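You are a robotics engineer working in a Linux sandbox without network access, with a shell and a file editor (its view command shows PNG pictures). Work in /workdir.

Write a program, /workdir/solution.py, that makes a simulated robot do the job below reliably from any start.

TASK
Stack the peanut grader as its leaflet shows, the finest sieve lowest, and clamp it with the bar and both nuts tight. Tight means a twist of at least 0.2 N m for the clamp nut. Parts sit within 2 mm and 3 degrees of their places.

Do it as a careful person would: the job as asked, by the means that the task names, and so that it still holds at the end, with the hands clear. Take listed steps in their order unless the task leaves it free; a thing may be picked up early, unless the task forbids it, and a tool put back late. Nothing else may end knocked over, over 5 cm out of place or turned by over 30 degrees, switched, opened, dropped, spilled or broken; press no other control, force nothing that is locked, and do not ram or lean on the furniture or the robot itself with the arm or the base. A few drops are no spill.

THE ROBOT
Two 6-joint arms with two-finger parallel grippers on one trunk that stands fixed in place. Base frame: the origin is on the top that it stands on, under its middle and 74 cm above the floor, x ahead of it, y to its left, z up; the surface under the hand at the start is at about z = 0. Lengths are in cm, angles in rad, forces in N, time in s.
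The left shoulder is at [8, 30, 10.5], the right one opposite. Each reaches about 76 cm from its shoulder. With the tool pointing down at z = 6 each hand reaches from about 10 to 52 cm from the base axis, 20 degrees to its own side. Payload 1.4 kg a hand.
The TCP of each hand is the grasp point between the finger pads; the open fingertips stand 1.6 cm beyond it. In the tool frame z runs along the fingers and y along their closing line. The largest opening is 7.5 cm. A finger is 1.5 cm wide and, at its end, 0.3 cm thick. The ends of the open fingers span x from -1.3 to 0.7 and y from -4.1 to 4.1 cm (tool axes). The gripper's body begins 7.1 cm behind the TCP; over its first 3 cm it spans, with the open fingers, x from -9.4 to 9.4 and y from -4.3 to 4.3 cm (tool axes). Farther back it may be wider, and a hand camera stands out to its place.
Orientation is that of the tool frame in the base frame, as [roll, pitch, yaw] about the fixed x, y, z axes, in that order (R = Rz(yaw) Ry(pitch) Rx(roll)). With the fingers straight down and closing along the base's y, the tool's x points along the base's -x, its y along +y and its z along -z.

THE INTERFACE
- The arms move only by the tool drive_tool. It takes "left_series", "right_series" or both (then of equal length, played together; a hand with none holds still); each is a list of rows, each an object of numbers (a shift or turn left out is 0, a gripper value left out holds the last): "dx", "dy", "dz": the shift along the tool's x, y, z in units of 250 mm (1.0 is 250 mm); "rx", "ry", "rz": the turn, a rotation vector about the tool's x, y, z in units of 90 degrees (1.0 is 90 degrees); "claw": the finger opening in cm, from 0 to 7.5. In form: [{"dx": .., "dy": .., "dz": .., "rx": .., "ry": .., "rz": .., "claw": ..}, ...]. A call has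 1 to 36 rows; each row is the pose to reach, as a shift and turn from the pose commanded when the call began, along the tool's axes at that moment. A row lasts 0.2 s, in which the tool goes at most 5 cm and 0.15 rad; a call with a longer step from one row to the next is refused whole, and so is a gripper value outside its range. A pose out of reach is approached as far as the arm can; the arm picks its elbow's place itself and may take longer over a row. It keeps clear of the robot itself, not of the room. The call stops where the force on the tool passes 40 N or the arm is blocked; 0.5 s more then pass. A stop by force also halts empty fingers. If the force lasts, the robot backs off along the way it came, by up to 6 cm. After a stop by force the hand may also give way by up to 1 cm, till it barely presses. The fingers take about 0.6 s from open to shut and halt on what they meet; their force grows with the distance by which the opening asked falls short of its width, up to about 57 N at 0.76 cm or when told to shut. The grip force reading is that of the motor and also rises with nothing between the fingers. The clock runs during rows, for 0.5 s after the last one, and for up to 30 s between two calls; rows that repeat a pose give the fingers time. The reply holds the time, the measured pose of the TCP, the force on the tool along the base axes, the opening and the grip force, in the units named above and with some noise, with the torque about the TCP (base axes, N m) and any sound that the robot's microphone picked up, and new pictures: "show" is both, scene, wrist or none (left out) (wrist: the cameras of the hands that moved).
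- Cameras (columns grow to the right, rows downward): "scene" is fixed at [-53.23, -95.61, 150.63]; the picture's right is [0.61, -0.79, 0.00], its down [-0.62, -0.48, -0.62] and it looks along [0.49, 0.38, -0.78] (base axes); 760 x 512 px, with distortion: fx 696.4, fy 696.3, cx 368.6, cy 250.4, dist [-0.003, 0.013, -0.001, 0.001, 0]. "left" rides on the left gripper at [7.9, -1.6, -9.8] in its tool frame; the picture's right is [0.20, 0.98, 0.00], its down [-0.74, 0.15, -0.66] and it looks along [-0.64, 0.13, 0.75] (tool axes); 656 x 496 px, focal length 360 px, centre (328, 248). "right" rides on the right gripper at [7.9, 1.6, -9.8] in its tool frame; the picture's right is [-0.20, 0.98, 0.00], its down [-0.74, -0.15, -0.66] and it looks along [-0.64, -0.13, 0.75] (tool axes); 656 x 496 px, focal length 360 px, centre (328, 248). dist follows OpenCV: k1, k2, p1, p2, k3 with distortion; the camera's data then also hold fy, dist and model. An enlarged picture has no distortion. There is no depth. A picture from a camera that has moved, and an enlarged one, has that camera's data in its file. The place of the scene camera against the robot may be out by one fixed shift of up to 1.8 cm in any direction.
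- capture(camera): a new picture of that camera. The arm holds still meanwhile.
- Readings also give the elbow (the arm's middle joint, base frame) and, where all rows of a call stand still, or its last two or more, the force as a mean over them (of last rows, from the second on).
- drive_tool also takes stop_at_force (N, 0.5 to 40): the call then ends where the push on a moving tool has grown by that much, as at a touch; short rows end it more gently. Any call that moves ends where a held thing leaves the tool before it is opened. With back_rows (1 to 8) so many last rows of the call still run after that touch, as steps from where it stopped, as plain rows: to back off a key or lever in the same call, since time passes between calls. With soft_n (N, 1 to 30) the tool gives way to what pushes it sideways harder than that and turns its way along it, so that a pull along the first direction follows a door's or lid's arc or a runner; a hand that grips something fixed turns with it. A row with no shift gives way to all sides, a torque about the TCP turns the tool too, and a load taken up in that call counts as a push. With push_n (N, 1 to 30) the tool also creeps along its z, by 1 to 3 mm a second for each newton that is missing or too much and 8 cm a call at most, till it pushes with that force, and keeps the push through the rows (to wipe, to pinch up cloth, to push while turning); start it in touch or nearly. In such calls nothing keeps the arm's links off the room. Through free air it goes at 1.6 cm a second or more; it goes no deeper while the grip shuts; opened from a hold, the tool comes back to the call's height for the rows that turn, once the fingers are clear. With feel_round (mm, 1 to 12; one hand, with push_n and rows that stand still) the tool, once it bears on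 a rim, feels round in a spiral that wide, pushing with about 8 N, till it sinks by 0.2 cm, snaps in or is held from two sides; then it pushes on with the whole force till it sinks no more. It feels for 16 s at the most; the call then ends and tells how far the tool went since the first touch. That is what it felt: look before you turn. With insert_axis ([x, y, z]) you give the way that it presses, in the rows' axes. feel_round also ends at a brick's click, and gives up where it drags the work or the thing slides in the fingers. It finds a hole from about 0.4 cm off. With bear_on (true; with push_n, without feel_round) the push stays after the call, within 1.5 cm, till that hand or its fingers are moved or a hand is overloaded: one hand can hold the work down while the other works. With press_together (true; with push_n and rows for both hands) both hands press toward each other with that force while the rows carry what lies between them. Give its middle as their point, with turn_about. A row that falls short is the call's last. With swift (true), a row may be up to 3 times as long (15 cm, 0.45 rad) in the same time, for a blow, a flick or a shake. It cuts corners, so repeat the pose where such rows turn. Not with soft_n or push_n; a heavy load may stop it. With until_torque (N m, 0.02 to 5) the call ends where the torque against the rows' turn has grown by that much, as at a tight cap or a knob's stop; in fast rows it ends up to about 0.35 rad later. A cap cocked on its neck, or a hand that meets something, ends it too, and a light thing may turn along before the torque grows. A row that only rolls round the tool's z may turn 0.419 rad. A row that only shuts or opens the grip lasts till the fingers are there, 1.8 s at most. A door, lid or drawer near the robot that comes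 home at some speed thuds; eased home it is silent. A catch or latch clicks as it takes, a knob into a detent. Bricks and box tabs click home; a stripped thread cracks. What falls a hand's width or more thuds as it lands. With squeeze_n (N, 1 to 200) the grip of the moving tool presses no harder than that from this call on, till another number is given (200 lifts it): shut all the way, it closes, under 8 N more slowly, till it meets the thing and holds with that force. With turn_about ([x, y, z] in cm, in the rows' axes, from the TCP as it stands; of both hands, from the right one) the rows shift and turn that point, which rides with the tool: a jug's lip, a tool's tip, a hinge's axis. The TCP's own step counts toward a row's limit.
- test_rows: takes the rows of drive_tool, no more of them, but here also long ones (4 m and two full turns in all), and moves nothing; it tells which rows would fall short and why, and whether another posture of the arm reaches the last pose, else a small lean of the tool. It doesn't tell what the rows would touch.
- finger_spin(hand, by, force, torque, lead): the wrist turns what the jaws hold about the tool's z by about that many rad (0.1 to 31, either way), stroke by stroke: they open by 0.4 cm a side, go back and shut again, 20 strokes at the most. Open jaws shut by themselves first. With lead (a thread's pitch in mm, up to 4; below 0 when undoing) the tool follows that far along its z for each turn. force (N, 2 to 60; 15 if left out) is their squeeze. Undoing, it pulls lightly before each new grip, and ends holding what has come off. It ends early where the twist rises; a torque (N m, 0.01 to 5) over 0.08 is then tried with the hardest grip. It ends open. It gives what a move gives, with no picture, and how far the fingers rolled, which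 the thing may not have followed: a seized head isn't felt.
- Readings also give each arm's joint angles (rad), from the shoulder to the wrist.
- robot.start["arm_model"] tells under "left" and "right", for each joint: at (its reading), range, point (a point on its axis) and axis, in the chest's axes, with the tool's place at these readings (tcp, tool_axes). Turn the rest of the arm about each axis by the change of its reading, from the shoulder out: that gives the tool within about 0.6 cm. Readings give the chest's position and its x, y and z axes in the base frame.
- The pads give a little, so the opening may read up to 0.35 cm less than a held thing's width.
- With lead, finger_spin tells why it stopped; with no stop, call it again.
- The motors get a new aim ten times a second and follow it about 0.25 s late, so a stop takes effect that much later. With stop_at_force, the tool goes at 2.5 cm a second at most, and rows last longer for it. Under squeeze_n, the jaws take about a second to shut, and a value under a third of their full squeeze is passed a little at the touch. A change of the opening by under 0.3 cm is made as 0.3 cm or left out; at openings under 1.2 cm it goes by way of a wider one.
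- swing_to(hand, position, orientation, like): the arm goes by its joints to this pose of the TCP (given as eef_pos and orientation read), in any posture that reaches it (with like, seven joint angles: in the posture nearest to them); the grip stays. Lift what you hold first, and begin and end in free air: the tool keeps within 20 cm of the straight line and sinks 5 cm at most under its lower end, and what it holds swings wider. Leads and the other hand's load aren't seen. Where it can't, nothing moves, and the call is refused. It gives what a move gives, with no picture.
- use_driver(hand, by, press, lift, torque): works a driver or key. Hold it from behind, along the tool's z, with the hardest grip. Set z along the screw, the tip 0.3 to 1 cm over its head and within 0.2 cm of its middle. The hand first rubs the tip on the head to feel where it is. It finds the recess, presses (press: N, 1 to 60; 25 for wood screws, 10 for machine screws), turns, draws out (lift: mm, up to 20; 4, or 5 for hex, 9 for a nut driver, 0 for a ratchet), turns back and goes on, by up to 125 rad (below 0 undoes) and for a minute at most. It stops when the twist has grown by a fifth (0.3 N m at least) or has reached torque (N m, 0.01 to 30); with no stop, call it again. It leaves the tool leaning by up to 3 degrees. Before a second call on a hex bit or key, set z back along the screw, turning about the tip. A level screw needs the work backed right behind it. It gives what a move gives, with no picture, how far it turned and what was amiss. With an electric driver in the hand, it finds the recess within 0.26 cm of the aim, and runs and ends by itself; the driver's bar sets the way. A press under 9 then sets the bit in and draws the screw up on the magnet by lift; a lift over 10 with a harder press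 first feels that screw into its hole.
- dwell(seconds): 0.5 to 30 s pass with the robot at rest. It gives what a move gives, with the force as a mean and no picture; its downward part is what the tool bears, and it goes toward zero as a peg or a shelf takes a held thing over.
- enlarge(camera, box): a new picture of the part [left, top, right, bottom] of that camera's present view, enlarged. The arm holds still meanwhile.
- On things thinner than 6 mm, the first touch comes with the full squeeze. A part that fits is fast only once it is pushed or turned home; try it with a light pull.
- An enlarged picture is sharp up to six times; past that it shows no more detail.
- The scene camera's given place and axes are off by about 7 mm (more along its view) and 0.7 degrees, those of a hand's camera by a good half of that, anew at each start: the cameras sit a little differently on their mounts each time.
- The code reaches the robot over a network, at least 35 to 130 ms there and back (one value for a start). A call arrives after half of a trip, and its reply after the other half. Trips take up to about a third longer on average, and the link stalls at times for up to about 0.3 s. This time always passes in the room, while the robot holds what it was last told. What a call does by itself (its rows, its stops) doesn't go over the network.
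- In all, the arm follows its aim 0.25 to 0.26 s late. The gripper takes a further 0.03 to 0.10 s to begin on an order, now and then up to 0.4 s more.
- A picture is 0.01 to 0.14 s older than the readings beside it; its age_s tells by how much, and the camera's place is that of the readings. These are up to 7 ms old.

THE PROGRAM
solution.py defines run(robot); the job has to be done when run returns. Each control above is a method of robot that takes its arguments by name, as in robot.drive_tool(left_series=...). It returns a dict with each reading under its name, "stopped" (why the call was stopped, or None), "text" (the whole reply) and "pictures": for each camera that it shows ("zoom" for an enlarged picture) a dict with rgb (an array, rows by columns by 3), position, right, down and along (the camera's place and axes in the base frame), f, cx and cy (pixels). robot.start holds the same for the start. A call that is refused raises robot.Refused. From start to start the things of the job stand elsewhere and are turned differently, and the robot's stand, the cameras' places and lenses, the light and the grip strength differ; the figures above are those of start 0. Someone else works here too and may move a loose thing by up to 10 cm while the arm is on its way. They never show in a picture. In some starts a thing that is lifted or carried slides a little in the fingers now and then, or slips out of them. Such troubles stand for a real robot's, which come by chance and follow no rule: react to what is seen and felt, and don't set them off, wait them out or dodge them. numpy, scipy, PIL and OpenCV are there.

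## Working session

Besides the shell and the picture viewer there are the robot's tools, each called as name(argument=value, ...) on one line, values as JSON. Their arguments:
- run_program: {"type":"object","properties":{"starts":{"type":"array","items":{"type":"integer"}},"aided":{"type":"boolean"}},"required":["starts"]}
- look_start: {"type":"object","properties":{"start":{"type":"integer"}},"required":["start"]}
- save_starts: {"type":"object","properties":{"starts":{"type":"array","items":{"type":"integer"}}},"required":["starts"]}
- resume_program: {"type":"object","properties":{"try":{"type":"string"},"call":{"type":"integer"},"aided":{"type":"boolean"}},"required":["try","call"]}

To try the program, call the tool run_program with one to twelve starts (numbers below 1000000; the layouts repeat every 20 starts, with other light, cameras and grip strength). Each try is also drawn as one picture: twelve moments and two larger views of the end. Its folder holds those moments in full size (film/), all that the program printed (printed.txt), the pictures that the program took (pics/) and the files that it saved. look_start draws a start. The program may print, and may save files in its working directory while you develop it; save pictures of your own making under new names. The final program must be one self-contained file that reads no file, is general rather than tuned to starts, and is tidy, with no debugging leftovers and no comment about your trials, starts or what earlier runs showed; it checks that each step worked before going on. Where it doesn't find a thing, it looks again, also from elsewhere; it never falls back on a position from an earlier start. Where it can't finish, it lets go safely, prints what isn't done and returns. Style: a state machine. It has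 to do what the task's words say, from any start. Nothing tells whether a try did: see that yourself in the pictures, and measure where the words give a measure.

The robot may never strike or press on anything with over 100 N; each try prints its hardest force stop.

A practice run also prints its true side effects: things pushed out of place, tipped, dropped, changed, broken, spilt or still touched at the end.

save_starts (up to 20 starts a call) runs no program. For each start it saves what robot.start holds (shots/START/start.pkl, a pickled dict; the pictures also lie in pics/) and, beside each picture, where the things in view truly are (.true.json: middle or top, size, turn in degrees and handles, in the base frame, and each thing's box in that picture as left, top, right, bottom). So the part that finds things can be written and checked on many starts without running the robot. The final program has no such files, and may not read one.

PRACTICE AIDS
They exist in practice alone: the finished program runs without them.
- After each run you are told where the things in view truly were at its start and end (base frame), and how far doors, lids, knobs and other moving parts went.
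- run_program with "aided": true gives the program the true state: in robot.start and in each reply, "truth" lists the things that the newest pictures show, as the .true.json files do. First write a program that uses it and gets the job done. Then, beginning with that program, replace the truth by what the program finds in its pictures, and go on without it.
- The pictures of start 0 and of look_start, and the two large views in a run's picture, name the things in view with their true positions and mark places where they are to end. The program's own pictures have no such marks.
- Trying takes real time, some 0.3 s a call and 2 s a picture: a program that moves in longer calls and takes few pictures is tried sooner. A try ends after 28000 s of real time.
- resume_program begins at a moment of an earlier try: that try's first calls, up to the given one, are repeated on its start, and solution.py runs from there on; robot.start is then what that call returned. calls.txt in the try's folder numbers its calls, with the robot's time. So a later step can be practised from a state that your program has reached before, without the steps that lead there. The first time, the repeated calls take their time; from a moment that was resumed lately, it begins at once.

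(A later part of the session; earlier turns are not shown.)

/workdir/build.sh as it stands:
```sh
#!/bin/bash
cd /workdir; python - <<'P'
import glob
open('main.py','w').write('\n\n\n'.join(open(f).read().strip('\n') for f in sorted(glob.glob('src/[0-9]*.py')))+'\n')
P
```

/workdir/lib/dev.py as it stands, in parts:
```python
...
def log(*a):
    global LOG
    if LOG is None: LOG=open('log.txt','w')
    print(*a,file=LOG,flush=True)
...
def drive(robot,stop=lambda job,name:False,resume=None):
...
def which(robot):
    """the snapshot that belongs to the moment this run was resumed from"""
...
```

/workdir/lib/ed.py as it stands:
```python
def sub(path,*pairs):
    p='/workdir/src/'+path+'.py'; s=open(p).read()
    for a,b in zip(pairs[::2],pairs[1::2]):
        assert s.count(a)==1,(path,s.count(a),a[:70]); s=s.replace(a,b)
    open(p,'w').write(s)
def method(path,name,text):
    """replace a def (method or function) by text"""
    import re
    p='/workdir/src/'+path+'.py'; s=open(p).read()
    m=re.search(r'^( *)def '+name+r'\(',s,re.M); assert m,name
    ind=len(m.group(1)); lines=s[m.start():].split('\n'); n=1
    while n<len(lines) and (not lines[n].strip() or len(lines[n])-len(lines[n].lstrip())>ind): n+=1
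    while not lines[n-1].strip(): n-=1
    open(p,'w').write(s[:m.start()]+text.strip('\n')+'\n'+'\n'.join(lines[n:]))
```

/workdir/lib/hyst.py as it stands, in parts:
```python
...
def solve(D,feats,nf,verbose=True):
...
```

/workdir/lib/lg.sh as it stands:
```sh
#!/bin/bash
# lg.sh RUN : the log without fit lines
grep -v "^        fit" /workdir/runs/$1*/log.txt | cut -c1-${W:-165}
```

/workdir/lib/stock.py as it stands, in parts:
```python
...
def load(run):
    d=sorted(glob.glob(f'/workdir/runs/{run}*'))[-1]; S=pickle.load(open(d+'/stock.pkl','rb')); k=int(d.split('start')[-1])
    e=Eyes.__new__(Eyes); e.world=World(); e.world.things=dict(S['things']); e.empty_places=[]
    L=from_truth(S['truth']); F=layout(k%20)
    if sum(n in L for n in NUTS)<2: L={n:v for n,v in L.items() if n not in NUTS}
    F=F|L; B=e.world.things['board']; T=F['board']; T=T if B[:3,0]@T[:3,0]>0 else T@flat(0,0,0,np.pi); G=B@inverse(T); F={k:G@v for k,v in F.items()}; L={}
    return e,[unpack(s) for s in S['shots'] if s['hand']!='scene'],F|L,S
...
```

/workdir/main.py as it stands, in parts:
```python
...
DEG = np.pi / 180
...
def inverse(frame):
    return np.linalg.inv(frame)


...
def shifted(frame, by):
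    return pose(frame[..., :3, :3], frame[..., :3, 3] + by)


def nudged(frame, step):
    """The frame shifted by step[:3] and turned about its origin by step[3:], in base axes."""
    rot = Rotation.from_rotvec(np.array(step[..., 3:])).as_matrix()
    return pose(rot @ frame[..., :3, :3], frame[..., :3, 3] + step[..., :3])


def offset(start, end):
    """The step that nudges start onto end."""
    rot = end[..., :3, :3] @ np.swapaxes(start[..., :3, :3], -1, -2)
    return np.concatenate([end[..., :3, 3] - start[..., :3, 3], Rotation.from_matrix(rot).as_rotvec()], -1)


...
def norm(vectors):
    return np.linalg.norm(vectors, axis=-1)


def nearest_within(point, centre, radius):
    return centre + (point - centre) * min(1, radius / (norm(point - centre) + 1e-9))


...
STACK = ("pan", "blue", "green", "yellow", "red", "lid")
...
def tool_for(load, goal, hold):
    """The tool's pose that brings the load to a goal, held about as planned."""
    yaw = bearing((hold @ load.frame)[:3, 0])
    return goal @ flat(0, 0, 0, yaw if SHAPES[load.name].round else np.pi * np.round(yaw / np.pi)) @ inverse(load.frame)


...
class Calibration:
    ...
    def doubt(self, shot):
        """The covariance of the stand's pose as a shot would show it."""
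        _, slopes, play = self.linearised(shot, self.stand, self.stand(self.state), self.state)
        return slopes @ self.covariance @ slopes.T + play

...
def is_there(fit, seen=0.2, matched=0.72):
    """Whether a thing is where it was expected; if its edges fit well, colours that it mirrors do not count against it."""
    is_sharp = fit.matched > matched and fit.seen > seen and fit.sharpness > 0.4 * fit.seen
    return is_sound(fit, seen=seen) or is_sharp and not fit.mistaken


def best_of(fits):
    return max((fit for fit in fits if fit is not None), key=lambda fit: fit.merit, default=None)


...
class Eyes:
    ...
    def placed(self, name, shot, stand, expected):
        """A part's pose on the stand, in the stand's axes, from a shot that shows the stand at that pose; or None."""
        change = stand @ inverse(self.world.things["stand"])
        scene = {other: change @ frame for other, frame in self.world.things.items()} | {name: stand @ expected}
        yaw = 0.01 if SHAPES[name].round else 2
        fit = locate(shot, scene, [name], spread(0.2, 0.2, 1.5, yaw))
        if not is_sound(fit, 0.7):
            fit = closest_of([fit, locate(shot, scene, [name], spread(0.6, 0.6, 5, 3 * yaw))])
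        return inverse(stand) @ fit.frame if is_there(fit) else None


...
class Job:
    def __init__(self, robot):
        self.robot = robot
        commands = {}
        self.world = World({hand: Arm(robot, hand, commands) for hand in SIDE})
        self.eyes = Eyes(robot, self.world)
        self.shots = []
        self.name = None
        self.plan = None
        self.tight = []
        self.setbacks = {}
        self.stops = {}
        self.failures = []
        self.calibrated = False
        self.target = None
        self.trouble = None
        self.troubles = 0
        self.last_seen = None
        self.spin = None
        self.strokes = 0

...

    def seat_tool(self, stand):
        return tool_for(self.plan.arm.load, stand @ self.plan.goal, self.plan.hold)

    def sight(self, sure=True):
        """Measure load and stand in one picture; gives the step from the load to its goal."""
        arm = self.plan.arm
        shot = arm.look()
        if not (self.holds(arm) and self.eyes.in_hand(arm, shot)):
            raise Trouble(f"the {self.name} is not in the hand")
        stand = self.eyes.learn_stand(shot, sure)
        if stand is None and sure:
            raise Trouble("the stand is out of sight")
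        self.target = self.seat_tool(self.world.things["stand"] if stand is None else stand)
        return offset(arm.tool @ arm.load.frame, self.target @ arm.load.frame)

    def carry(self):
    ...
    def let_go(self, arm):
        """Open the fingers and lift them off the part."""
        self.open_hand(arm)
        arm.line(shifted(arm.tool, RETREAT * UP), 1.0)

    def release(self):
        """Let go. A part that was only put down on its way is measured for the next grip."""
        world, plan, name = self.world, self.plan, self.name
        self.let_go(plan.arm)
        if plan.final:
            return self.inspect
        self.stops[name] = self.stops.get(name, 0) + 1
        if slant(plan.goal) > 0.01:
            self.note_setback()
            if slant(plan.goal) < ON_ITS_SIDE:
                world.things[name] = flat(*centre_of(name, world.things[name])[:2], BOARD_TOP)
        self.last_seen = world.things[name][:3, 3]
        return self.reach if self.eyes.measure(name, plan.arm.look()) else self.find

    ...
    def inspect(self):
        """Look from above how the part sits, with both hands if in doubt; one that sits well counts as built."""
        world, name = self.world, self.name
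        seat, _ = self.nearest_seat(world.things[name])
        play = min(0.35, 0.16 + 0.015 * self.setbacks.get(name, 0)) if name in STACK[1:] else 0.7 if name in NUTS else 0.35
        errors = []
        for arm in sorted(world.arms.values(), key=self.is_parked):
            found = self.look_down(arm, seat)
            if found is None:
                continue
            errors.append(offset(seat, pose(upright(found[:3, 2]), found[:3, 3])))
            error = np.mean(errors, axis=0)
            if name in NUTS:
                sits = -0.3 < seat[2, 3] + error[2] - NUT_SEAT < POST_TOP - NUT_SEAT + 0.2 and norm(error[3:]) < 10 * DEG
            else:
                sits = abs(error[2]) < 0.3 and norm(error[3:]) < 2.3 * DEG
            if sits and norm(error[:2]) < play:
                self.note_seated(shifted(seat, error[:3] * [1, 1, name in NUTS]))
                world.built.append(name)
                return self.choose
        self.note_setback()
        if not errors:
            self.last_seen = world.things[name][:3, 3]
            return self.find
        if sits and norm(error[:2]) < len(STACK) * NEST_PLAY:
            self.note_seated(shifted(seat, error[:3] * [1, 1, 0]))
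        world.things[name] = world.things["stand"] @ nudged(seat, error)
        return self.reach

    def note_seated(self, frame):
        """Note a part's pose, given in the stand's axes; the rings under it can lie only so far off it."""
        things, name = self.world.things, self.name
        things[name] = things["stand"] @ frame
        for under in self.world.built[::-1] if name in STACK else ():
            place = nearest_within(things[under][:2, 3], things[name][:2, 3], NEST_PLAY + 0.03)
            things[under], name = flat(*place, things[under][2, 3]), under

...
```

```bash
cd /workdir && PYTHONPATH=lib python - <<'EOF'
from ed import *
sub('70_eyes',
'''def best_of(fits):''','''def is_seated(error):
    """Whether a part is as low and as level as in its seat, given the step from there to it."""
    return abs(error[2]) < 0.3 and norm(error[3:5]) < 2.3 * DEG


def best_of(fits):''',
'''        """A part's pose on the stand, in the stand's axes, from a shot that shows the stand at that pose; or None."""
''','''        """A part's pose on the stand, in the stand's axes, from a shot that shows the stand at that pose; or None.

        A seated ring's height and tilt are known, and they tell its distance better than its size in the picture does.
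        """
''',
'''        return inverse(stand) @ fit.frame if is_there(fit) else None''',
'''        error, doubt = offset(scene[name], fit.frame), fit.covariance
        if name in STACK[:-1] and is_seated(error):
            fit.frame = shifted(fit.frame, np.r_[-doubt[:2, 2:5] @ np.linalg.solve(doubt[2:5, 2:5], error[2:5]), 0])
        return inverse(stand) @ fit.frame if is_there(fit) else None''')
sub('80_job',
'''                sits = abs(error[2]) < 0.3 and norm(error[3:]) < 2.3 * DEG
''','''                sits = is_seated(error)
''',
'''        self.target = None
''','''        self.target = None
        self.aims = {}
        self.released = None
''',
'''    def seat_tool(self, stand):
        return tool_for(self.plan.arm.load, stand @ self.plan.goal, self.plan.hold)
''','''    def seat_tool(self, stand):
        plan = self.plan
        aim = self.aims.get((plan.name, plan.arm.hand), np.zeros(3))
        return tool_for(plan.arm.load, shifted(stand @ plan.goal, aim), plan.hold)

    def step_to_goal(self):
        arm = self.plan.arm
        return offset(arm.tool @ arm.load.frame, self.target @ arm.load.frame)
''',
'''        self.target = self.seat_tool(self.world.things["stand"] if stand is None else stand)
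        return offset(arm.tool @ arm.load.frame, self.target @ arm.load.frame)
''','''        self.target = self.seat_tool(self.world.things["stand"] if stand is None else stand)
        return self.step_to_goal()
''',
'''        world, plan, name = self.world, self.plan, self.name
        self.let_go(plan.arm)
        if plan.final:
''','''        world, plan, name = self.world, self.plan, self.name
        self.released = (plan.arm.hand, self.step_to_goal()) if plan.final and name in STACK[1:] else None
        self.let_go(plan.arm)
        if plan.final:
''',
'''        errors = []
        for arm in sorted''','''        errors, released, self.released = [], self.released, None
        for arm in sorted''',
'''            self.note_seated(shifted(seat, error[:3] * [1, 1, 0]))
        world.things[name] = world.things["stand"] @ nudged(seat, error)
        return self.reach
''','''            self.note_seated(shifted(seat, error[:3] * [1, 1, 0]))
            if released is not None:
                self.correct_aim(*released, world.things["stand"][:3, :3] @ error[:3])
        world.things[name] = world.things["stand"] @ nudged(seat, error)
        return self.reach

    def correct_aim(self, hand, step_left, found):
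        """Where a part is found, against where the hand thought to let it go, tells how that hand's sight errs."""
        aim = self.aims.get((self.name, hand), np.zeros(3)) - 0.6 * (found + step_left[:3]) * [1, 1, 0]
        self.aims[self.name, hand] = nearest_within(aim, np.zeros(3), 0.22)
''')
EOF
./build.sh; diff final_049.py main.py; python -m pyflakes main.py 2>&1 | head; cat >> lib/dev.py <<'EOF'
def log_aims():
    ca=Job.correct_aim
    def ca_(s,h,left,found):
        ca(s,h,left,found); log(f'    AIM {s.name} {h} left {left[:3]} found {found} -> {s.aims[s.name,h]}')
    Job.correct_aim=ca_
EOF
cat > solution.py <<'EOF'
import sys; sys.path.insert(0,'/workdir/lib')
from dev import *
def run(robot):
    log_aims()
    drive(robot,lambda job,name: 'lid' in job.world.built or job.troubles>8 or time.time()-T0>5400 or sum(job.setbacks.values())>16,which(robot))
EOF
```

```text
1576a1577,1581
> def is_seated(error):
>     """Whether a part is as low and as level as in its seat, given the step from there to it."""
>     return abs(error[2]) < 0.3 and norm(error[3:5]) < 2.3 * DEG
> 
> 
1893c1898,1901
<         """A part's pose on the stand, in the stand's axes, from a shot that shows the stand at that pose; or None."""
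---
>         """A part's pose on the stand, in the stand's axes, from a shot that shows the stand at that pose; or None.
> 
>         A seated ring's height and tilt are known, and they tell its distance better than its size in the picture does.
>         """
1899a1908,1910
>         error, doubt = offset(scene[name], fit.frame), fit.covariance
>         if name in STACK[:-1] and is_seated(error):
>             fit.frame = shifted(fit.frame, np.r_[-doubt[:2, 2:5] @ np.linalg.solve(doubt[2:5, 2:5], error[2:5]), 0])
1944a1956,1957
>         self.aims = {}
>         self.released = None
2183c2196,2202
<         return tool_for(self.plan.arm.load, stand @ self.plan.goal, self.plan.hold)
---
>         plan = self.plan
>         aim = self.aims.get((plan.name, plan.arm.hand), np.zeros(3))
>         return tool_for(plan.arm.load, shifted(stand @ plan.goal, aim), plan.hold)
> 
>     def step_to_goal(self):
>         arm = self.plan.arm
>         return offset(arm.tool @ arm.load.frame, self.target @ arm.load.frame)
2195c2214
<         return offset(arm.tool @ arm.load.frame, self.target @ arm.load.frame)
---
>         return self.step_to_goal()
2361a2381
>         self.released = (plan.arm.hand, self.step_to_goal()) if plan.final and name in STACK[1:] else None
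2402c2422
<         errors = []
---
>         errors, released, self.released = [], self.released, None
2412c2432
<                 sits = abs(error[2]) < 0.3 and norm(error[3:]) < 2.3 * DEG
---
>                 sits = is_seated(error)
2422a2443,2444
>             if released is not None:
>                 self.correct_aim(*released, world.things["stand"][:3, :3] @ error[:3])
2424a2447,2451
> 
>     def correct_aim(self, hand, step_left, found):
>         """Where a part is found, against where the hand thought to let it go, tells how that hand's sight errs."""
>         aim = self.aims.get((self.name, hand), np.zeros(3)) - 0.6 * (found + step_left[:3]) * [1, 1, 0]
>         self.aims[self.name, hand] = nearest_within(aim, np.zeros(3), 0.22)
python3.13: No module named pyflakes
```

run_program(starts=[169,173,176,163,162,172,165], aided=true)

```text
start 169: the program ran to its end; ended at 757 s after 385 calls; force stops 0; side effects: none; picture: runs/050_start169/film.png
truly, at the start (base frame, cm): grader stand middle [43.3, -3.4, 11.4], turned 5.0 degrees; blue sieve middle [45.0, 30.5, 2.9], turned -90.0 degrees; green sieve middle [50.2, -30.4, 2.9], turned 28.0 degrees; yellow sieve middle [32.1, 21.2, 2.9], turned -169.0 degrees; red sieve middle [30.8, 37.4, 2.9], turned -173.0 degrees; grader lid middle [29.4, -30.4, 2.6], turned 36.0 degrees; clamp bar middle [13.0, -9.5, 0.6], turned -87.0 degrees; clamp nut middle [54.7, 30.8, 1.3], turned 149.0 degrees; clamp nut middle [39.5, -23.7, 1.9], turned 9.0 degrees; peanut grader board middle [37.0, 0.0, 0.6], turned -90.0 degrees; peanut grader leaflet middle [64.2, 0.0, 13.3], turned -90.0 degrees
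truly, at the end (base frame, cm): grader stand middle [43.3, -3.4, 11.4], turned 5.0 degrees; catch pan middle [43.3, -3.4, 4.3], turned -98.0 degrees; blue sieve middle [43.2, -3.5, 7.1], turned -41.0 degrees; green sieve middle [43.2, -3.6, 9.8], turned 65.0 degrees; yellow sieve middle [43.1, -3.5, 12.6], turned -172.0 degrees; red sieve middle [43.1, -3.4, 15.3], turned 149.0 degrees; grader lid middle [43.1, -3.4, 17.8], turned 79.0 degrees; clamp bar middle [13.0, -9.5, 0.6], turned -87.0 degrees; clamp nut middle [54.7, 30.8, 1.3], turned 149.0 degrees; clamp nut middle [39.5, -23.7, 1.9], turned 8.0 degrees; peanut grader board middle [37.0, 0.0, 0.6], turned -90.0 degrees; peanut grader leaflet middle [64.2, 0.0, 13.3], turned -90.0 degrees; new year tray board middle [56.0, -15.3, 62.6], turned -90.0 degrees; roast peanut dish middle [45.2, -30.9, 64.9], turned -90.0 degrees
[339] carry: right arm: stopped in row 9 (right hand): the held thing left the tool; the commanded pose is now the measured one
END pan [-0.   0.   1.4] blu [-0.11 -0.09  4.2 ] gre [-0.12 -0.19  6.9 ] yel [-0.21 -0.08  9.7 ] red [-0.2   0.02 12.4 ] lid [-0.2   0.02 15.2 ] bar [-30.72  -3.44  -1.2 ] fir [13.72 33.13 -0.22] sec [ -5.55 -19.89  -0.  ]
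built 6 tight 0 setbacks {'blue': 2, 'red': 1} calls 385 t 756.8 cpu 102

start 173: the program ran to its end; ended at 540 s after 275 calls; force stops 0; side effects: none; picture: runs/050_start173/film.png
truly, at the start (base frame, cm): grader stand middle [37.7, 1.9, 11.4], turned -5.0 degrees; catch pan middle [20.3, -15.6, 2.9], turned 24.0 degrees; blue sieve middle [41.9, 16.8, 2.9], turned 163.0 degrees; green sieve middle [42.8, -33.4, 2.9], turned -4.0 degrees; yellow sieve middle [25.5, 18.4, 2.9], turned -176.0 degrees; red sieve middle [42.5, 35.6, 2.9], turned 75.0 degrees; grader lid middle [27.2, -38.0, 2.4], turned 115.0 degrees; clamp bar middle [24.0, 1.0, 1.8], turned -89.0 degrees; clamp nut middle [54.3, 31.1, 1.4], turned 79.0 degrees; peanut grader board middle [36.5, 1.2, 0.6], turned -89.0 degrees; peanut grader leaflet middle [64.7, 2.7, 13.3], turned -90.0 degrees
truly, at the end (base frame, cm): grader stand middle [37.7, 1.9, 11.4], turned -5.0 degrees; catch pan middle [37.7, 1.9, 4.3], turned -33.0 degrees; blue sieve middle [37.7, 1.9, 7.1], turned 165.0 degrees; green sieve middle [37.7, 1.9, 9.8], turned 45.0 degrees; yellow sieve middle [37.8, 1.8, 12.6], turned -150.0 degrees; red sieve middle [37.7, 1.8, 15.3], turned 44.0 degrees; grader lid middle [37.7, 1.8, 17.8], turned -116.0 degrees; clamp bar middle [24.0, 1.0, 1.8], turned -89.0 degrees; clamp nut middle [54.3, 31.1, 1.4], turned 79.0 degrees; clamp nut middle [35.2, -17.3, 1.9], turned 60.0 degrees; peanut grader board middle [36.5, 1.2, 0.6], turned -89.0 degrees; peanut grader leaflet middle [64.7, 2.7, 13.3], turned -90.0 degrees
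END pan [0.  0.  1.4] blu [0.  0.  4.2] gre [0.  0.  6.9] yel [ 0.11 -0.09  9.7 ] red [ 0.01 -0.1  12.4 ] lid [ 0.01 -0.1  15.2 ] bar [-13.57  -2.09   0.  ] fir [13.3  30.46  0.2 ] sec [ -0.82 -19.34  -0.  ]
built 6 tight 0 setbacks {} calls 275 t 539.4 cpu 93

start 176: the program ran to its end; ended at 590 s after 298 calls; force stops 0; side effects: none; picture: runs/050_start176/film.png
truly, at the start (base frame, cm): grader stand middle [36.4, -1.3, 11.4], turned -89.0 degrees; catch pan middle [21.5, -19.0, 2.9], turned -176.0 degrees; blue sieve middle [51.4, 33.5, 2.8], turned 65.0 degrees; green sieve middle [39.5, -24.1, 2.9], turned 137.0 degrees; yellow sieve middle [20.0, 15.7, 2.9], turned 97.0 degrees; red sieve middle [25.5, 28.5, 2.9], turned 94.0 degrees; grader lid middle [23.6, -32.2, 2.6], turned -110.0 degrees; clamp bar middle [20.0, -1.1, 1.8], turned 141.0 degrees; clamp nut middle [38.6, 12.1, 1.9], turned -67.0 degrees; clamp nut middle [47.4, -11.0, 1.9], turned 92.0 degrees; peanut grader board middle [36.4, -1.3, 0.6], turned -89.0 degrees; peanut grader leaflet middle [64.8, -2.2, 13.3], turned -91.0 degrees
truly, at the end (base frame, cm): grader stand middle [36.4, -1.3, 11.4], turned -89.0 degrees; catch pan middle [36.3, -1.3, 4.3], turned -156.0 degrees; blue sieve middle [36.4, -1.2, 7.1], turned 1.0 degrees; green sieve middle [36.3, -1.3, 9.8], turned -164.0 degrees; yellow sieve middle [36.3, -1.3, 12.6], turned 89.0 degrees; red sieve middle [36.3, -1.3, 15.3], turned 12.0 degrees; grader lid middle [36.3, -1.3, 17.8], turned -14.0 degrees; clamp bar middle [20.0, -1.1, 1.8], turned 141.0 degrees; clamp nut middle [38.6, 12.1, 1.9], turned -67.0 degrees; peanut grader board middle [36.4, -1.3, 0.6], turned -89.0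 degrees; peanut grader leaflet middle [64.8, -2.2, 13.3], turned -91.0 degrees
END pan [-0.  -0.1  1.4] blu [-0.1  0.   4.2] gre [-0.  -0.1  6.9] yel [-0.  -0.1  9.7] red [-0.  -0.1 12.4] lid [-0.  -0.1 15.2] bar [ -0.49 -16.39   0.  ] fir [-13.36   2.43  -0.  ]
built 6 tight 0 setbacks {'green': 1} calls 298 t 589.4 cpu 83

start 163: the program ran to its end; ended at 598 s after 304 calls; force stops 0; side effects: none; picture: runs/050_start163/film.png
truly, at the start (base frame, cm): grader stand middle [40.1, -14.3, 11.4], turned -48.0 degrees; catch pan middle [20.4, -15.1, 2.9], turned -30.0 degrees; blue sieve middle [48.6, 15.0, 2.9], turned -99.0 degrees; green sieve middle [46.6, -49.0, 2.9], turned -52.0 degrees; yellow sieve middle [19.1, 1.1, 2.9], turned 163.0 degrees; red sieve middle [25.5, 16.5, 2.9], turned -166.0 degrees; grader lid middle [27.5, -38.9, 2.6], turned 94.0 degrees; clamp bar middle [15.6, -38.7, 0.6], turned -101.0 degrees; clamp nut middle [37.7, 15.6, 1.9], turned -121.0 degrees; clamp nut middle [38.0, -33.7, 1.9], turned 49.0 degrees; peanut grader board middle [35.1, -18.0, 0.6], turned -88.0 degrees; peanut grader leaflet middle [64.2, -20.0, 13.3], turned -90.0 degrees
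truly, at the end (base frame, cm): grader stand middle [40.1, -14.3, 11.4], turned -48.0 degrees; catch pan middle [40.1, -14.2, 4.3], turned -107.0 degrees; blue sieve middle [40.1, -14.2, 7.1], turned -123.0 degrees; green sieve middle [40.1, -14.1, 9.8], turned -44.0 degrees; yellow sieve middle [40.2, -14.2, 12.6], turned 82.0 degrees; red sieve middle [40.1, -14.2, 15.3], turned 94.0 degrees; grader lid middle [40.1, -14.3, 17.8], turned 180.0 degrees; clamp bar middle [15.6, -38.7, 0.6], turned -101.0 degrees; clamp nut middle [37.7, 15.6, 1.9], turned -121.0 degrees; clamp nut middle [38.0, -33.7, 1.9], turned 49.0 degrees; peanut grader board middle [35.1, -18.0, 0.6], turned -88.0 degrees; peanut grader leaflet middle [64.2, -20.0, 13.3], turned -90.0 degrees; lid finial middle [44.0, -18.3, 64.7], turned -90.0 degrees
END pan [-0.07  0.07  1.4 ] blu [-0.07  0.07  4.2 ] gre [-0.15  0.13  6.9 ] yel [-0.01  0.14  9.7 ] red [-0.07  0.07 12.4 ] lid [ 0.  -0.  15.2] bar [  1.74 -34.53  -1.2 ] fir [-23.83  18.22  -0.  ] sec [ 13.01 -14.54  -0.  ]
built 6 tight 0 setbacks {'green': 1} calls 304 t 597.7 cpu 75

start 162: the program ran to its end; ended at 612 s after 287 calls; force stops 0; side effects: none; picture: runs/050_start162/film.png
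truly, at the start (base frame, cm): grader stand middle [37.0, -15.0, 11.4], turned -90.0 degrees; catch pan middle [24.0, -36.1, 2.9], turned 9.0 degrees; blue sieve middle [45.4, 10.3, 2.9], turned -132.0 degrees; green sieve middle [47.4, -40.6, 2.9], turned -175.0 degrees; yellow sieve middle [19.3, 0.8, 2.8], turned 90.0 degrees; red sieve middle [26.4, 13.9, 2.9], turned -169.0 degrees; clamp bar middle [24.6, -17.0, 1.8], turned 113.0 degrees; clamp nut middle [36.9, 22.8, 1.9], turned 166.0 degrees; clamp nut middle [37.7, -32.3, 1.9], turned 45.0 degrees; peanut grader board middle [37.0, -15.0, 0.6], turned -90.0 degrees; peanut grader leaflet middle [64.2, -15.0, 13.3], turned -90.0 degrees
truly, at the end (base frame, cm): grader stand middle [37.0, -15.0, 11.4], turned -90.0 degrees; catch pan middle [37.0, -15.0, 4.3], turned 128.0 degrees; blue sieve middle [37.1, -15.0, 7.1], turned 168.0 degrees; green sieve middle [37.1, -15.0, 9.8], turned -90.0 degrees; yellow sieve middle [37.0, -15.0, 12.6], turned 17.0 degrees; red sieve middle [37.0, -15.0, 15.3], turned -177.0 degrees; grader lid middle [36.9, -15.0, 17.8], turned 121.0 degrees; clamp bar middle [24.6, -17.0, 1.8], turned 113.0 degrees; clamp nut middle [36.9, 22.8, 1.9], turned 166.0 degrees; clamp nut middle [37.7, -32.3, 1.9], turned 45.0 degrees; peanut grader board middle [37.0, -15.0, 0.6], turned -90.0 degrees; peanut grader leaflet middle [64.2, -15.0, 13.3], turned -90.0 degrees
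END pan [0.  0.  1.4] blu [0.  0.1 4.2] gre [0.  0.1 6.9] yel [0.  0.  9.7] red [ 0.   0.  12.4] lid [ 0.  -0.1 15.2] bar [  2.  -12.4   0. ] fir [-37.8  -0.1  -0. ] sec [17.3  0.7 -0. ]
built 6 tight 0 setbacks {} calls 287 t 611.7 cpu 87

start 172: the program ran to its end; ended at 682 s after 379 calls; force stops 0; side effects: none; picture: runs/050_start172/film.png
truly, at the start (base frame, cm): grader stand middle [41.5, 6.8, 11.4], turned -177.0 degrees; catch pan middle [29.3, -19.5, 2.9], turned 16.0 degrees; blue sieve middle [47.6, 31.2, 2.9], turned 30.0 degrees; green sieve middle [46.9, -33.5, 2.9], turned -17.0 degrees; yellow sieve middle [23.0, 16.7, 2.9], turned -2.0 degrees; red sieve middle [25.2, 30.0, 2.9], turned -54.0 degrees; grader lid middle [28.8, -41.4, 2.2], turned 118.0 degrees; clamp bar middle [15.6, -0.4, 0.6], turned -99.0 degrees; clamp nut middle [44.5, -23.0, 1.9], turned -146.0 degrees; peanut grader board middle [35.6, -0.8, 0.6], turned -90.0 degrees; peanut grader leaflet middle [64.4, -9.6, 13.3], turned -90.0 degrees
truly, at the end (base frame, cm): grader stand middle [41.5, 6.8, 11.4], turned -177.0 degrees; catch pan middle [41.6, 6.8, 4.3], turned 18.0 degrees; blue sieve middle [41.5, 6.8, 7.1], turned 6.0 degrees; green sieve middle [41.4, 6.8, 9.8], turned 21.0 degrees; yellow sieve middle [41.4, 6.8, 12.6], turned -40.0 degrees; red sieve middle [41.5, 6.7, 15.3], turned -41.0 degrees; grader lid middle [41.5, 6.7, 17.8], turned -127.0 degrees; clamp bar middle [15.6, -0.4, 0.6], turned -99.0 degrees; clamp nut middle [44.5, -23.0, 1.9], turned -146.0 degrees; peanut grader board middle [35.6, -0.8, 0.6], turned -90.0 degrees; peanut grader leaflet middle [64.4, -9.6, 13.3], turned -90.0 degrees
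END pan [-0.1   0.01  1.4 ] blu [0.  0.  4.2] gre [ 0.1  -0.01  6.9 ] yel [ 0.1  -0.01  9.7 ] red [ 0.01  0.1  12.4 ] lid [ 0.01  0.1  15.2 ] bar [26.24  5.83 -1.2 ] fir [-1.44 29.92 -0.  ]
built 6 tight 0 setbacks {'green': 1, 'yellow': 1, 'lid': 1} calls 379 t 682.0 cpu 80

start 165: the program ran to its end; ended at 545 s after 271 calls; force stops 0; side effects: none; picture: runs/050_start165/film.png
truly, at the start (base frame, cm): grader stand middle [42.2, 2.8, 11.4], turned -81.0 degrees; catch pan middle [22.9, -20.3, 2.9], turned 19.0 degrees; blue sieve middle [40.7, 30.0, 2.9], turned 161.0 degrees; green sieve middle [46.6, -31.8, 2.9], turned 175.0 degrees; yellow sieve middle [21.3, 18.4, 2.9], turned 89.0 degrees; red sieve middle [24.9, 31.9, 2.9], turned -100.0 degrees; grader lid middle [30.5, -38.0, 2.6], turned 29.0 degrees; clamp bar middle [21.7, -5.9, 1.8], turned -137.0 degrees; clamp nut middle [46.3, 15.9, 1.9], turned -179.0 degrees; clamp nut middle [37.9, -21.9, 1.9], turned 152.0 degrees; peanut grader board middle [33.4, -1.7, 0.6], turned -86.0 degrees; peanut grader leaflet middle [64.2, 0.0, 13.3], turned -90.0 degrees
truly, at the end (base frame, cm): grader stand middle [42.2, 2.8, 11.4], turned -81.0 degrees; catch pan middle [42.1, 2.8, 4.3], turned 58.0 degrees; blue sieve middle [42.1, 2.9, 7.1], turned 75.0 degrees; green sieve middle [42.2, 2.9, 9.8], turned -107.0 degrees; yellow sieve middle [42.1, 2.8, 12.6], turned 30.0 degrees; red sieve middle [42.1, 2.8, 15.3], turned 168.0 degrees; grader lid middle [42.2, 2.8, 17.8], turned 94.0 degrees; clamp bar middle [21.7, -5.9, 1.8], turned -137.0 degrees; clamp nut middle [46.3, 15.9, 1.9], turned -179.0 degrees; clamp nut middle [37.9, -21.9, 1.9], turned 152.0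 degrees; peanut grader board middle [33.4, -1.7, 0.6], turned -86.0 degrees; peanut grader leaflet middle [64.2, 0.0, 13.3], turned -90.0 degrees
END pan [-0.02 -0.1   1.4 ] blu [-0.11 -0.08  4.2 ] gre [-0.1   0.02  6.9 ] yel [-0.02 -0.1   9.7 ] red [-0.02 -0.1  12.4 ] lid [-0.   0.  15.2] bar [  5.39 -21.61   0.  ] fir [-12.3   6.1  -0. ] sec [23.72 -8.11 -0.  ]
built 6 tight 0 setbacks {'yellow': 1} calls 271 t 544.4 cpu 68
```

```bash
cd /workdir; md5sum solution.py main.py final_049.py; for d in runs/050*; do echo == $d; grep -h "placed\|AIM\|TROUBLE" $d/log.txt | cut -c1-150; done
```

```text
00885ce37ca979e3f233846e5b20ecb6  solution.py
68e565cd00a969606d13b7265a89bc01  main.py
09cb83ce315d6b5d4c6028aae1421aa9  final_049.py
== runs/050_start162
    placed [112] pan [-0.07  0.03  1.34] tilt 0.6 TRUE [0.   0.   1.35] tilt 0
    placed [151] blue [-0.03 -0.01  4.13] tilt 0.1 TRUE [0.   0.   4.15] tilt 0
    placed [192] green [-0.01 -0.12  6.82] tilt 0.2 TRUE [ 0.   -0.1   6.85] tilt 0
    placed [224] yellow [-0.06  0.01  9.61] tilt 0.0 TRUE [-0.1   0.    9.65] tilt 0
    placed [255] red [ 0.03  0.05 12.35] tilt 0.1 TRUE [ 0.    0.1  12.35] tilt 0
    placed [286] lid [ 0.02 -0.08 15.05] tilt 0.1 TRUE [ 0.   -0.1  15.15] tilt 0
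== runs/050_start163
    placed [89] pan [0.03 0.02 1.41] tilt 0.2 TRUE [-0.07  0.07  1.35] tilt 0
    placed [128] blue [-0.04  0.14  4.14] tilt 0.2 TRUE [-0.08  0.21  4.15] tilt 0
    placed [173] green [ 0.03 -0.22  6.83] tilt 0.4 TRUE [ 0.01 -0.14  6.85] tilt 0
    placed [176] green [ 0.   -0.19  6.81] tilt 0.3 TRUE [ 0.01 -0.14  6.85] tilt 0
    AIM green right left [-0.02  0.04 -0.19] found [-0.14 -0.15 -0.08] -> [0.1  0.06 0.  ]
    placed [205] green [-0.07  0.04  6.86] tilt 0.2 TRUE [-0.07  0.07  6.85] tilt 0
    placed [240] yellow [-0.    0.03  9.61] tilt 0.1 TRUE [-0.01  0.14  9.65] tilt 0
    placed [272] red [-0.02  0.11 12.35] tilt 0.3 TRUE [-0.01  0.14 12.35] tilt 0
    placed [303] lid [-0.03 -0.09 15.07] tilt 0.2 TRUE [ 0.   -0.   15.15] tilt 0
== runs/050_start165
    placed [91] pan [0.04 0.02 1.39] tilt 0.0 TRUE [-0.    0.    1.35] tilt 0
    placed [128] blue [-0.07 -0.13  4.05] tilt 0.2 TRUE [-0.13 -0.18  4.15] tilt 0
    placed [160] green [-0.15  0.05  6.84] tilt 0.1 TRUE [-0.1   0.02  6.85] tilt 0
    placed [163] green [-0.13  0.04  6.82] tilt 0.2 TRUE [-0.1   0.02  6.85] tilt 0
    placed [211] yellow [-0.07  0.04  9.6 ] tilt 0.1 TRUE [-0.1   0.02  9.65] tilt 0
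    placed [238] red [ 0.01  0.   12.33] tilt 0.3 TRUE [-0.    0.   12.35] tilt 0
    placed [270] lid [-0.01 -0.02 15.06] tilt 0.2 TRUE [-0.    0.   15.15] tilt 0
== runs/050_start169
    placed [90] pan [-0.03 -0.02  1.42] tilt 0.2 TRUE [-0.    0.    1.35] tilt 0
    placed [136] blue [ 0.1  -0.15  4.1 ] tilt 0.1 TRUE [ 0.09 -0.11  4.15] tilt 0
    placed [139] blue [ 0.11 -0.15  4.04] tilt 0.1 TRUE [ 0.09 -0.11  4.15] tilt 0
    AIM blue left left [ 0.13  0.07 -0.08] found [ 0.12 -0.13 -0.08] -> [-0.15  0.04  0.  ]
    placed [171] blue [-0.09 -0.08  4.07] tilt 0.1 TRUE [-0.11 -0.09  4.15] tilt 0
    placed [203] green [0.04 0.09 6.84] tilt 0.3 TRUE [0.01 0.1  6.85] tilt 0
    placed [247] yellow [-0.15 -0.04  9.66] tilt 0.2 TRUE [-0.1   0.01  9.65] tilt 0
    placed [296] red [ 0.16 -0.11 12.35] tilt 0.1 TRUE [ 0.19 -0.12 12.35] tilt 0
    placed [299] red [ 0.15 -0.11 12.31] tilt 0.6 TRUE [ 0.19 -0.12 12.35] tilt 0
    AIM red left left [ 0.09 -0.06 -0.11] found [ 0.17 -0.09 -0.07] -> [-0.16  0.09  0.  ]
    placed [327] red [-0.14 -0.09 12.32] tilt 0.2 TRUE [-0.11 -0.09 12.35] tilt 0
  TROUBLE right arm: stopped in row 9 (right hand): the held thing left the tool; the commanded pose is now the measured one
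    placed [384] lid [-0.14  0.06 15.04] tilt 0.3 TRUE [-0.2   0.02 15.15] tilt 0
== runs/050_start172
    placed [97] pan [0.03 0.04 1.39] tilt 0.2 TRUE [-0.1   0.01  1.35] tilt 0
    placed [128] blue [0.07 0.05 4.12] tilt 0.1 TRUE [-0.1   0.01  4.15] tilt 0
    placed [172] green [-0.02 -0.17  6.8 ] tilt 0.1 TRUE [0.01 0.2  6.85] tilt 0
    placed [175] green [-0.02 -0.16  6.9 ] tilt 0.2 TRUE [0.01 0.2  6.85] tilt 0
    AIM green right left [-0.04 -0.01 -0.15] found [-0.01 -0.17 -0.05] -> [0.03 0.1  0.  ]
    placed [205] green [-0.08  0.12  6.84] tilt 0.2 TRUE [ 0.09 -0.11  6.85] tilt 0
    placed [251] yellow [0.17 0.05 9.8 ] tilt 0.2 TRUE [-0.2   0.01  9.65] tilt 0
    placed [254] yellow [ 0.24 -0.02  9.61] tilt 0.4 TRUE [-0.2   0.01  9.65] tilt 0
    AIM yellow right left [ 0.14  0.01 -0.13] found [0.2  0.02 0.06] -> [-0.21 -0.02  0.  ]
    placed [285] yellow [-0.16  0.07  9.62] tilt 0.2 TRUE [ 0.1  -0.01  9.65] tilt 0
    placed [316] red [-0.06  0.04 12.43] tilt 0.1 TRUE [ 0.    0.   12.35] tilt 0
    placed [378] lid [-0.05 -0.06 15.04] tilt 0.4 TRUE [ 0.01  0.1  15.15] tilt 0
== runs/050_start173
    placed [94] pan [-0.01  0.01  1.49] tilt 0.4 TRUE [0.   0.   1.35] tilt 0
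    placed [125] blue [-0.02 -0.01  4.11] tilt 0.2 TRUE [-0.1  -0.01  4.15] tilt 0
    placed [156] green [0.02 0.09 6.81] tilt 0.2 TRUE [-0.01  0.1   6.85] tilt 0
    placed [192] yellow [-0.06 -0.02  9.67] tilt 0.1 TRUE [-0.09 -0.11  9.65] tilt 0
    placed [230] red [ 0.13 -0.02 12.27] tilt 1.5 TRUE [ 0.2   0.02 12.35] tilt 0
    placed [271] lid [ 0.1  -0.14 15.06] tilt 0.3 TRUE [ 0.01 -0.1  15.15] tilt 0
    placed [274] lid [ 0.04 -0.08 15.13] tilt 0.4 TRUE [ 0.01 -0.1  15.15] tilt 0
== runs/050_start176
    placed [89] pan [ 0.06 -0.04  1.39] tilt 0.3 TRUE [-0.   -0.1   1.35] tilt 0
    placed [125] blue [-0.03 -0.01  4.08] tilt 0.3 TRUE [-0.   -0.1   4.15] tilt 0
    placed [160] green [-0.19  0.04  6.88] tilt 0.2 TRUE [-0.2   0.    6.85] tilt 0
    placed [163] green [-0.15  0.    6.81] tilt 0.2 TRUE [-0.2   0.    6.85] tilt 0
    AIM green right left [-0.04 -0.07 -0.07] found [ 0.02  0.17 -0.05] -> [ 0.01 -0.06  0.  ]
    placed [189] green [-0.02  0.1   6.87] tilt 0.2 TRUE [0.   0.1  6.85] tilt 0
    placed [220] yellow [-0.01  0.07  9.62] tilt 0.1 TRUE [-0.    0.    9.65] tilt 0
    placed [262] red [-0.02 -0.03 12.29] tilt 0.1 TRUE [-0.   -0.1  12.35] tilt 0
    placed [297] lid [-0.02 -0.03 15.07] tilt 0.1 TRUE [-0.   -0.1  15.15] tilt 0
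```

```bash
cd /workdir && W=170 lib/lg.sh 050_start169 | grep -v "piece\|shut\|settle\|relax" | sed -n '/^reach blue/,$p' | cut -c1-190 | head -150
```

```text
reach blue [92] t=252 cpu=69 real=396
    plan blue left lean 40 side 1.0 pick -50 place [-15.  40.] final True goal [42.27 -2.45  5.35] slant 0
reach blue [95] t=260 cpu=70 real=405
    plan blue left lean 40 side 1.0 pick -65 place [-15.  40.] final True goal [42.27 -2.45  5.35] slant 0
grasp blue [98] t=270 cpu=71 real=414
carry blue [104] t=279 cpu=72 real=427
    sight [106] [  2.05 -11.37  -2.68] [-0.34 -1.21  1.94] load [ 1.73 -4.84  2.24] F [-1.6, 0.8, 0.9] TRUE [-0.41 11.38  6.85] tilt 0
    sight [108] [ 0.97 -7.6  -2.86] [-0.2   0.04 -0.13] load [ 1.72 -4.82  2.26] F [-5.7, 4.1, -4.1] TRUE [0.16 7.61 6.95] tilt 0
align blue [109] t=289 cpu=72 real=444
    sight [110] [-0.08 -0.07 -1.77] [-0.23 -0.3  -0.16] load [ 1.73 -4.82  2.25] F [-5.6, 5.8, -3.6] TRUE [0.21 0.08 5.75] tilt 0
    sight [117] [ 0.01 -0.06 -1.07] [-0.21 -0.38 -0.09] load [ 1.78 -4.79  2.17] F [-0.1, 1.1, -1.0] TRUE [ 0.2  -0.02  5.05] tilt 0
lower blue [117] t=298 cpu=73 real=460
    sight [119] [-0.42  0.23 -0.19] [1.18 0.82 0.78] load [ 1.39 -4.86  2.54] F [-0.8, -0.2, 9.3] TRUE [ 0.29 -0.13  4.45] tilt 0
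centre blue [119] t=302 cpu=74 real=472
    sight [126] [ 0.29 -0.14 -0.47] [-0.56 -0.01 -0.88] load [ 1.81 -4.8   2.12] F [1.2, -1.2, 2.5] TRUE [0.01 0.1  4.45] tilt 0
    sight [132] [ 0.13  0.07 -0.08] [-0.37 -0.06  0.86] load [ 1.8  -4.81  2.15] F [1.3, -2.6, 0.3] TRUE [ 0.08 -0.21  4.15] tilt 0
release blue [132] t=318 cpu=74 real=530
inspect blue [134] t=321 cpu=74 real=535
    placed [136] blue [ 0.1  -0.15  4.1 ] tilt 0.1 TRUE [ 0.09 -0.11  4.15] tilt 0
    placed [139] blue [ 0.11 -0.15  4.04] tilt 0.1 TRUE [ 0.09 -0.11  4.15] tilt 0
    AIM blue left left [ 0.13  0.07 -0.08] found [ 0.12 -0.13 -0.08] -> [-0.15  0.04  0.  ]
reach blue [139] t=337 cpu=76 real=548
    plan blue right lean 40 side -1.0 pick 25 place [30. 40.] final True goal [42.26 -2.5   5.35] slant 0
grasp blue [143] t=352 cpu=76 real=560
carry blue [150] t=362 cpu=77 real=575
align blue [150] t=362 cpu=77 real=575
    sight [151] [-0.08 -0.   -3.15] [-1.27  1.22 -0.48] load [1.69 4.81 2.51] F [1.0, 0.2, -4.4] TRUE [-0.01 -0.1   7.25] tilt 0
    sight [158] [-0.08  0.09 -1.16] [0.18 0.33 0.11] load [1.68 4.78 2.51] F [-0.5, 0.1, -0.2] TRUE [-0.01 -0.1   5.25] tilt 0
lower blue [158] t=372 cpu=78 real=591
    sight [160] [-0.19 -0.1   0.11] [-0.3   0.15  0.02] load [1.65 4.82 2.52] F [-0.2, -0.3, 5.6] TRUE [-0.    0.    4.15] tilt 0
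centre blue [160] t=375 cpu=78 real=603
    sight [167] [-0.01  0.01 -0.1 ] [ 0.01  0.47 -0.11] load [1.64 4.8  2.55] F [1.1, 0.7, -0.5] TRUE [-0.11 -0.09  4.25] tilt 0
release blue [167] t=384 cpu=78 real=630
inspect blue [169] t=387 cpu=78 real=635
    placed [171] blue [-0.09 -0.08  4.07] tilt 0.1 TRUE [-0.11 -0.09  4.15] tilt 0
choose blue [171] t=391 cpu=79 real=638
reach green [173] t=396 cpu=79 real=643
    plan green right lean 40 side -1.0 pick 0 place [30. 40.] final True goal [42.22 -2.53  8.1 ] slant 0
grasp green [176] t=403 cpu=80 real=648
carry green [183] t=413 cpu=80 real=660
    sight [185] [-1.22 11.43 -2.71] [ 0.4  -1.05  0.36] load [1.75 4.82 2.48] F [-5.0, -0.7, -4.1] TRUE [ -0.21 -11.53   9.55] tilt 0
    sight [187] [-0.72  7.55 -2.91] [0.07 0.4  0.09] load [1.75 4.84 2.48] F [-6.3, -2.8, -3.6] TRUE [-0.26 -7.61  9.85] tilt 0
align green [188] t=422 cpu=81 real=674
    sight [189] [-0.06  0.01 -1.82] [-0.27 -0.13 -0.16] load [1.74 4.83 2.49] F [-7.0, -4.4, -3.2] TRUE [-0.01 -0.1   8.65] tilt 0
    sight [196] [-0.01 -0.09 -1.15] [-0.04  0.37 -0.13] load [1.74 4.84 2.47] F [1.2, -0.1, 1.3] TRUE [-0.    0.    8.05] tilt 0
lower green [196] t=432 cpu=82 real=689
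    sight [198] [-0.01 -0.06  0.02] [-0.37  0.49 -0.36] load [1.72 4.85 2.47] F [-1.8, -0.3, 5.0] TRUE [0.01 0.1  6.85] tilt 0
release green [199] t=436 cpu=82 real=704
inspect green [201] t=439 cpu=82 real=708
    placed [203] green [0.04 0.09 6.84] tilt 0.3 TRUE [0.01 0.1  6.85] tilt 0
choose green [203] t=443 cpu=82 real=711
reach yellow [205] t=449 cpu=83 real=717
    plan yellow right lean 35 side -1.0 pick 40 place [25. 35.] final True goal [42.3  -2.46 10.85] slant 0
grasp yellow [209] t=462 cpu=84 real=727
carry yellow [215] t=470 cpu=84 real=739
    sight [217] [-1.29 11.61 -3.07] [-0.82  0.72  0.41] load [1.4  4.85 2.61] F [0.9, -1.0, 1.7] TRUE [ -0.01 -11.64  12.65] tilt 0
    sight [219] [-0.75  7.34 -3.  ] [-0.02 -0.21 -0.1 ] load [1.39 4.85 2.62] F [-6.2, -3.1, -4.9] TRUE [-0.15 -7.42 12.65] tilt 0
align yellow [220] t=485 cpu=85 real=758
    sight [221] [ 0.25  0.05 -1.61] [ 0.48 -0.39 -0.64] load [1.38 4.85 2.64] F [-7.3, -4.5, -4.7] TRUE [-0.21 -0.08 11.25] tilt 0
    sight [228] [ 0.   -0.1  -1.04] [ 0.02 -0.05 -0.07] load [1.38 4.85 2.64] F [-0.9, -1.4, -5.2] TRUE [ 0.01  0.1  10.65] tilt 0
lower yellow [228] t=494 cpu=86 real=773
    sight [230] [-0.1  -0.15  0.05] [-0.51  0.48  0.05] load [1.35 4.85 2.65] F [5.3, 3.4, 5.2] TRUE [0.01 0.1  9.65] tilt 0
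centre yellow [230] t=497 cpu=86 real=785
    sight [237] [-0.13 -0.11 -0.25] [-0.    0.04  0.09] load [1.35 4.86 2.66] F [-1.2, -0.2, 0.2] TRUE [-0.    0.   10.05] tilt 0
    sight [243] [ 0.08 -0.04 -0.03] [ 0.33 -0.27  0.09] load [1.37 4.86 2.64] F [2.3, 1.4, -2.3] TRUE [-0.1   0.01  9.75] tilt 0
release yellow [243] t=513 cpu=87 real=822
inspect yellow [245] t=517 cpu=87 real=825
    placed [247] yellow [-0.15 -0.04  9.66] tilt 0.2 TRUE [-0.1   0.01  9.65] tilt 0
choose yellow [247] t=521 cpu=87 real=829
reach red [249] t=527 cpu=88 real=834
    plan red left lean 35 side 1.0 pick 0 place [-40.  35.] final True goal [42.27 -2.52 13.6 ] slant 0
grasp red [252] t=533 cpu=89 real=839
carry red [258] t=541 cpu=89 real=849
    sight [260] [  1.32 -11.5   -2.9 ] [-0.06 -0.2  -0.17] load [ 1.41 -4.89  2.34] F [-5.4, 2.4, -5.9] TRUE [-0.09 11.55 15.35] tilt 0
    sight [262] [ 1.09 -7.62 -3.06] [-0.76 -1.09  0.17] load [ 1.49 -4.88  2.24] F [-6.3, 4.5, -5.5] TRUE [-0.14  7.54 15.35] tilt 0
align red [263] t=553 cpu=90 real=867
    sight [264] [ 0.02 -0.06 -1.59] [-0.53 -0.14 -0.24] load [ 1.5  -4.85  2.2 ] F [-6.9, 5.4, -6.7] TRUE [-0.01 -0.1  13.85] tilt 0
    sight [271] [-0.1   0.29 -1.09] [ 0.68  0.95 -0.07] load [ 1.41 -4.93  2.38] F [0.4, 0.4, 0.8] TRUE [-0.02 -0.2  13.45] tilt 0
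    sight [277] [ 0.08  0.01 -1.06] [-0.21  0.48  0.16] load [ 1.42 -4.89  2.33] F [-1.5, -0.5, 0.1] TRUE [-0.11 -0.09 13.45] tilt 0
lower red [277] t=570 cpu=91 real=896
    sight [279] [ 0.12  0.08 -0.06] [0.38 0.38 0.72] load [ 1.36 -4.92  2.39] F [6.3, -5.9, 6.6] TRUE [-0.02 -0.2  12.35] tilt 0
centre red [279] t=573 cpu=92 real=907
    sight [286] [ 0.11 -0.05 -0.3 ] [-0.12  0.32 -0.17] load [ 1.41 -4.89  2.35] F [-5.7, 3.4, -3.9] TRUE [ 0.09 -0.11 12.65] tilt 0
    sight [292] [ 0.09 -0.06 -0.11] [ 0.02  0.07 -0.02] load [ 1.39 -4.88  2.37] F [4.6, -4.4, 2.4] TRUE [ 0.19 -0.12 12.45] tilt 0
release red [292] t=589 cpu=92 real=967
inspect red [294] t=592 cpu=93 real=971
    placed [296] red [ 0.16 -0.11 12.35] tilt 0.1 TRUE [ 0.19 -0.12 12.35] tilt 0
    placed [299] red [ 0.15 -0.11 12.31] tilt 0.6 TRUE [ 0.19 -0.12 12.35] tilt 0
    AIM red left left [ 0.09 -0.06 -0.11] found [ 0.17 -0.09 -0.07] -> [-0.16  0.09  0.  ]
reach red [299] t=608 cpu=93 real=984
    plan red right lean 35 side -1.0 pick 35 place [35. 35.] final True goal [42.4  -2.65 13.6 ] slant 0
grasp red [303] t=622 cpu=94 real=995
carry red [309] t=630 cpu=94 real=1008
align red [309] t=630 cpu=94 real=1008
    sight [310] [ 0.07  0.15 -3.3 ] [-1.4   0.15  0.22] load [1.33 4.82 2.4 ] F [-7.2, -4.0, -7.0] TRUE [-0.13 -0.29 15.55] tilt 0
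    sight [317] [-0.17  0.04 -0.71] [ 0.55  0.17 -0.02] load [1.31 4.8  2.38] F [1.1, 0.0, -4.2] TRUE [-0.02 -0.2  13.15] tilt 0
    sight [320] [ 0.    0.06 -1.08] [0.08 0.13 0.28] load [1.32 4.8  2.38] F [2.6, 0.3, -2.3] TRUE [-0.22 -0.18 13.45] tilt 0
lower red [320] t=645 cpu=96 real=1032
    sight [322] [ 0.08 -0.02 -0.02] [-0.54  0.44 -0.2 ] load [1.29 4.83 2.38] F [5.2, 1.6, 4.0] TRUE [-0.11 -0.09 12.35] tilt 0
release red [323] t=649 cpu=96 real=1047
inspect red [325] t=652 cpu=96 real=1051
    placed [327] red [-0.14 -0.09 12.32] tilt 0.2 TRUE [-0.11 -0.09 12.35] tilt 0
choose red [327] t=655 cpu=96 real=1054
reach lid [329] t=661 cpu=96 real=1059
    plan lid right lean 30 side 0.0 pick -40 place [35. 30.] final True goal [42.28 -2.74 16.35] slant 0
grasp lid [332] t=667 cpu=97 real=1064
carry lid [338] t=676 cpu=98 real=1076
      [339 drive_tool] stopped in row 9 (right hand): the held thing left the tool; the commanded pose is now the measured one stopped in row 9 (right hand): the held thi
  TROUBLE right arm: stopped in row 9 (right hand): the held thing left the tool; the commanded pose is now the measured one
recover lid [339] t=679 cpu=98 real=1080
choose lid [342] t=683 cpu=98 real=1084
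find lid [344] t=687 cpu=98 real=1087
reach lid [350] t=703 cpu=99 real=1100
    plan lid right lean 35 side 0.0 pick 5 place [15. 35.] final True goal [42.28 -2.74 16.35] slant 0
grasp lid [354] t=714 cpu=100 real=1107
carry lid [360] t=722 cpu=100 real=1121
    sight [362] [-1.46 11.67 -2.99] [-0.7   2.58 -0.21] load [ 1.2  -0.01  2.85] F [-6.8, -3.5, -7.7] TRUE [ -0.13 -11.83  18.15] tilt 0
    sight [364] [-0.87  7.22 -2.81] [-0.62  1.2   0.26] load [1.17 0.   2.87] F [-5.3, -4.5, -6.9] TRUE [-0.15 -7.42 18.05] tilt 0
align lid [365] t=732 cpu=101 real=1134
    sight [366] [ 0.2   0.01 -1.66] [ 0.13  0.05 -0.37] load [ 1.16 -0.    2.88] F [-7.1, -6.7, -8.0] TRUE [-0.3   0.03 16.85] tilt 0
    sight [373] [ 0.02 -0.16 -1.05] [ 0.07  0.07 -0.18] load [ 1.15 -0.01  2.88] F [-0.6, -1.1, -3.7] TRUE [-0.09  0.11 16.25] tilt 0
    sight [377] [ 0.08 -0.11 -1.07] [ 0.11 -0.03 -0.24] load [ 1.15 -0.01  2.88] F [3.6, 2.4, 0.8] TRUE [-0.09  0.11 16.25] tilt 0
lower lid [377] t=746 cpu=102 real=1154
    sight [379] [ 0.08 -0.03  0.14] [-0.11  0.19 -0.14] load [ 1.15 -0.01  2.88] F [7.4, 6.7, 4.9] TRUE [-0.2   0.02 15.15] tilt 0
release lid [380] t=750 cpu=102 real=1169
inspect lid [382] t=753 cpu=102 real=1173
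    placed [384] lid [-0.14  0.06 15.04] tilt 0.3 TRUE [-0.2   0.02 15.15] tilt 0
```

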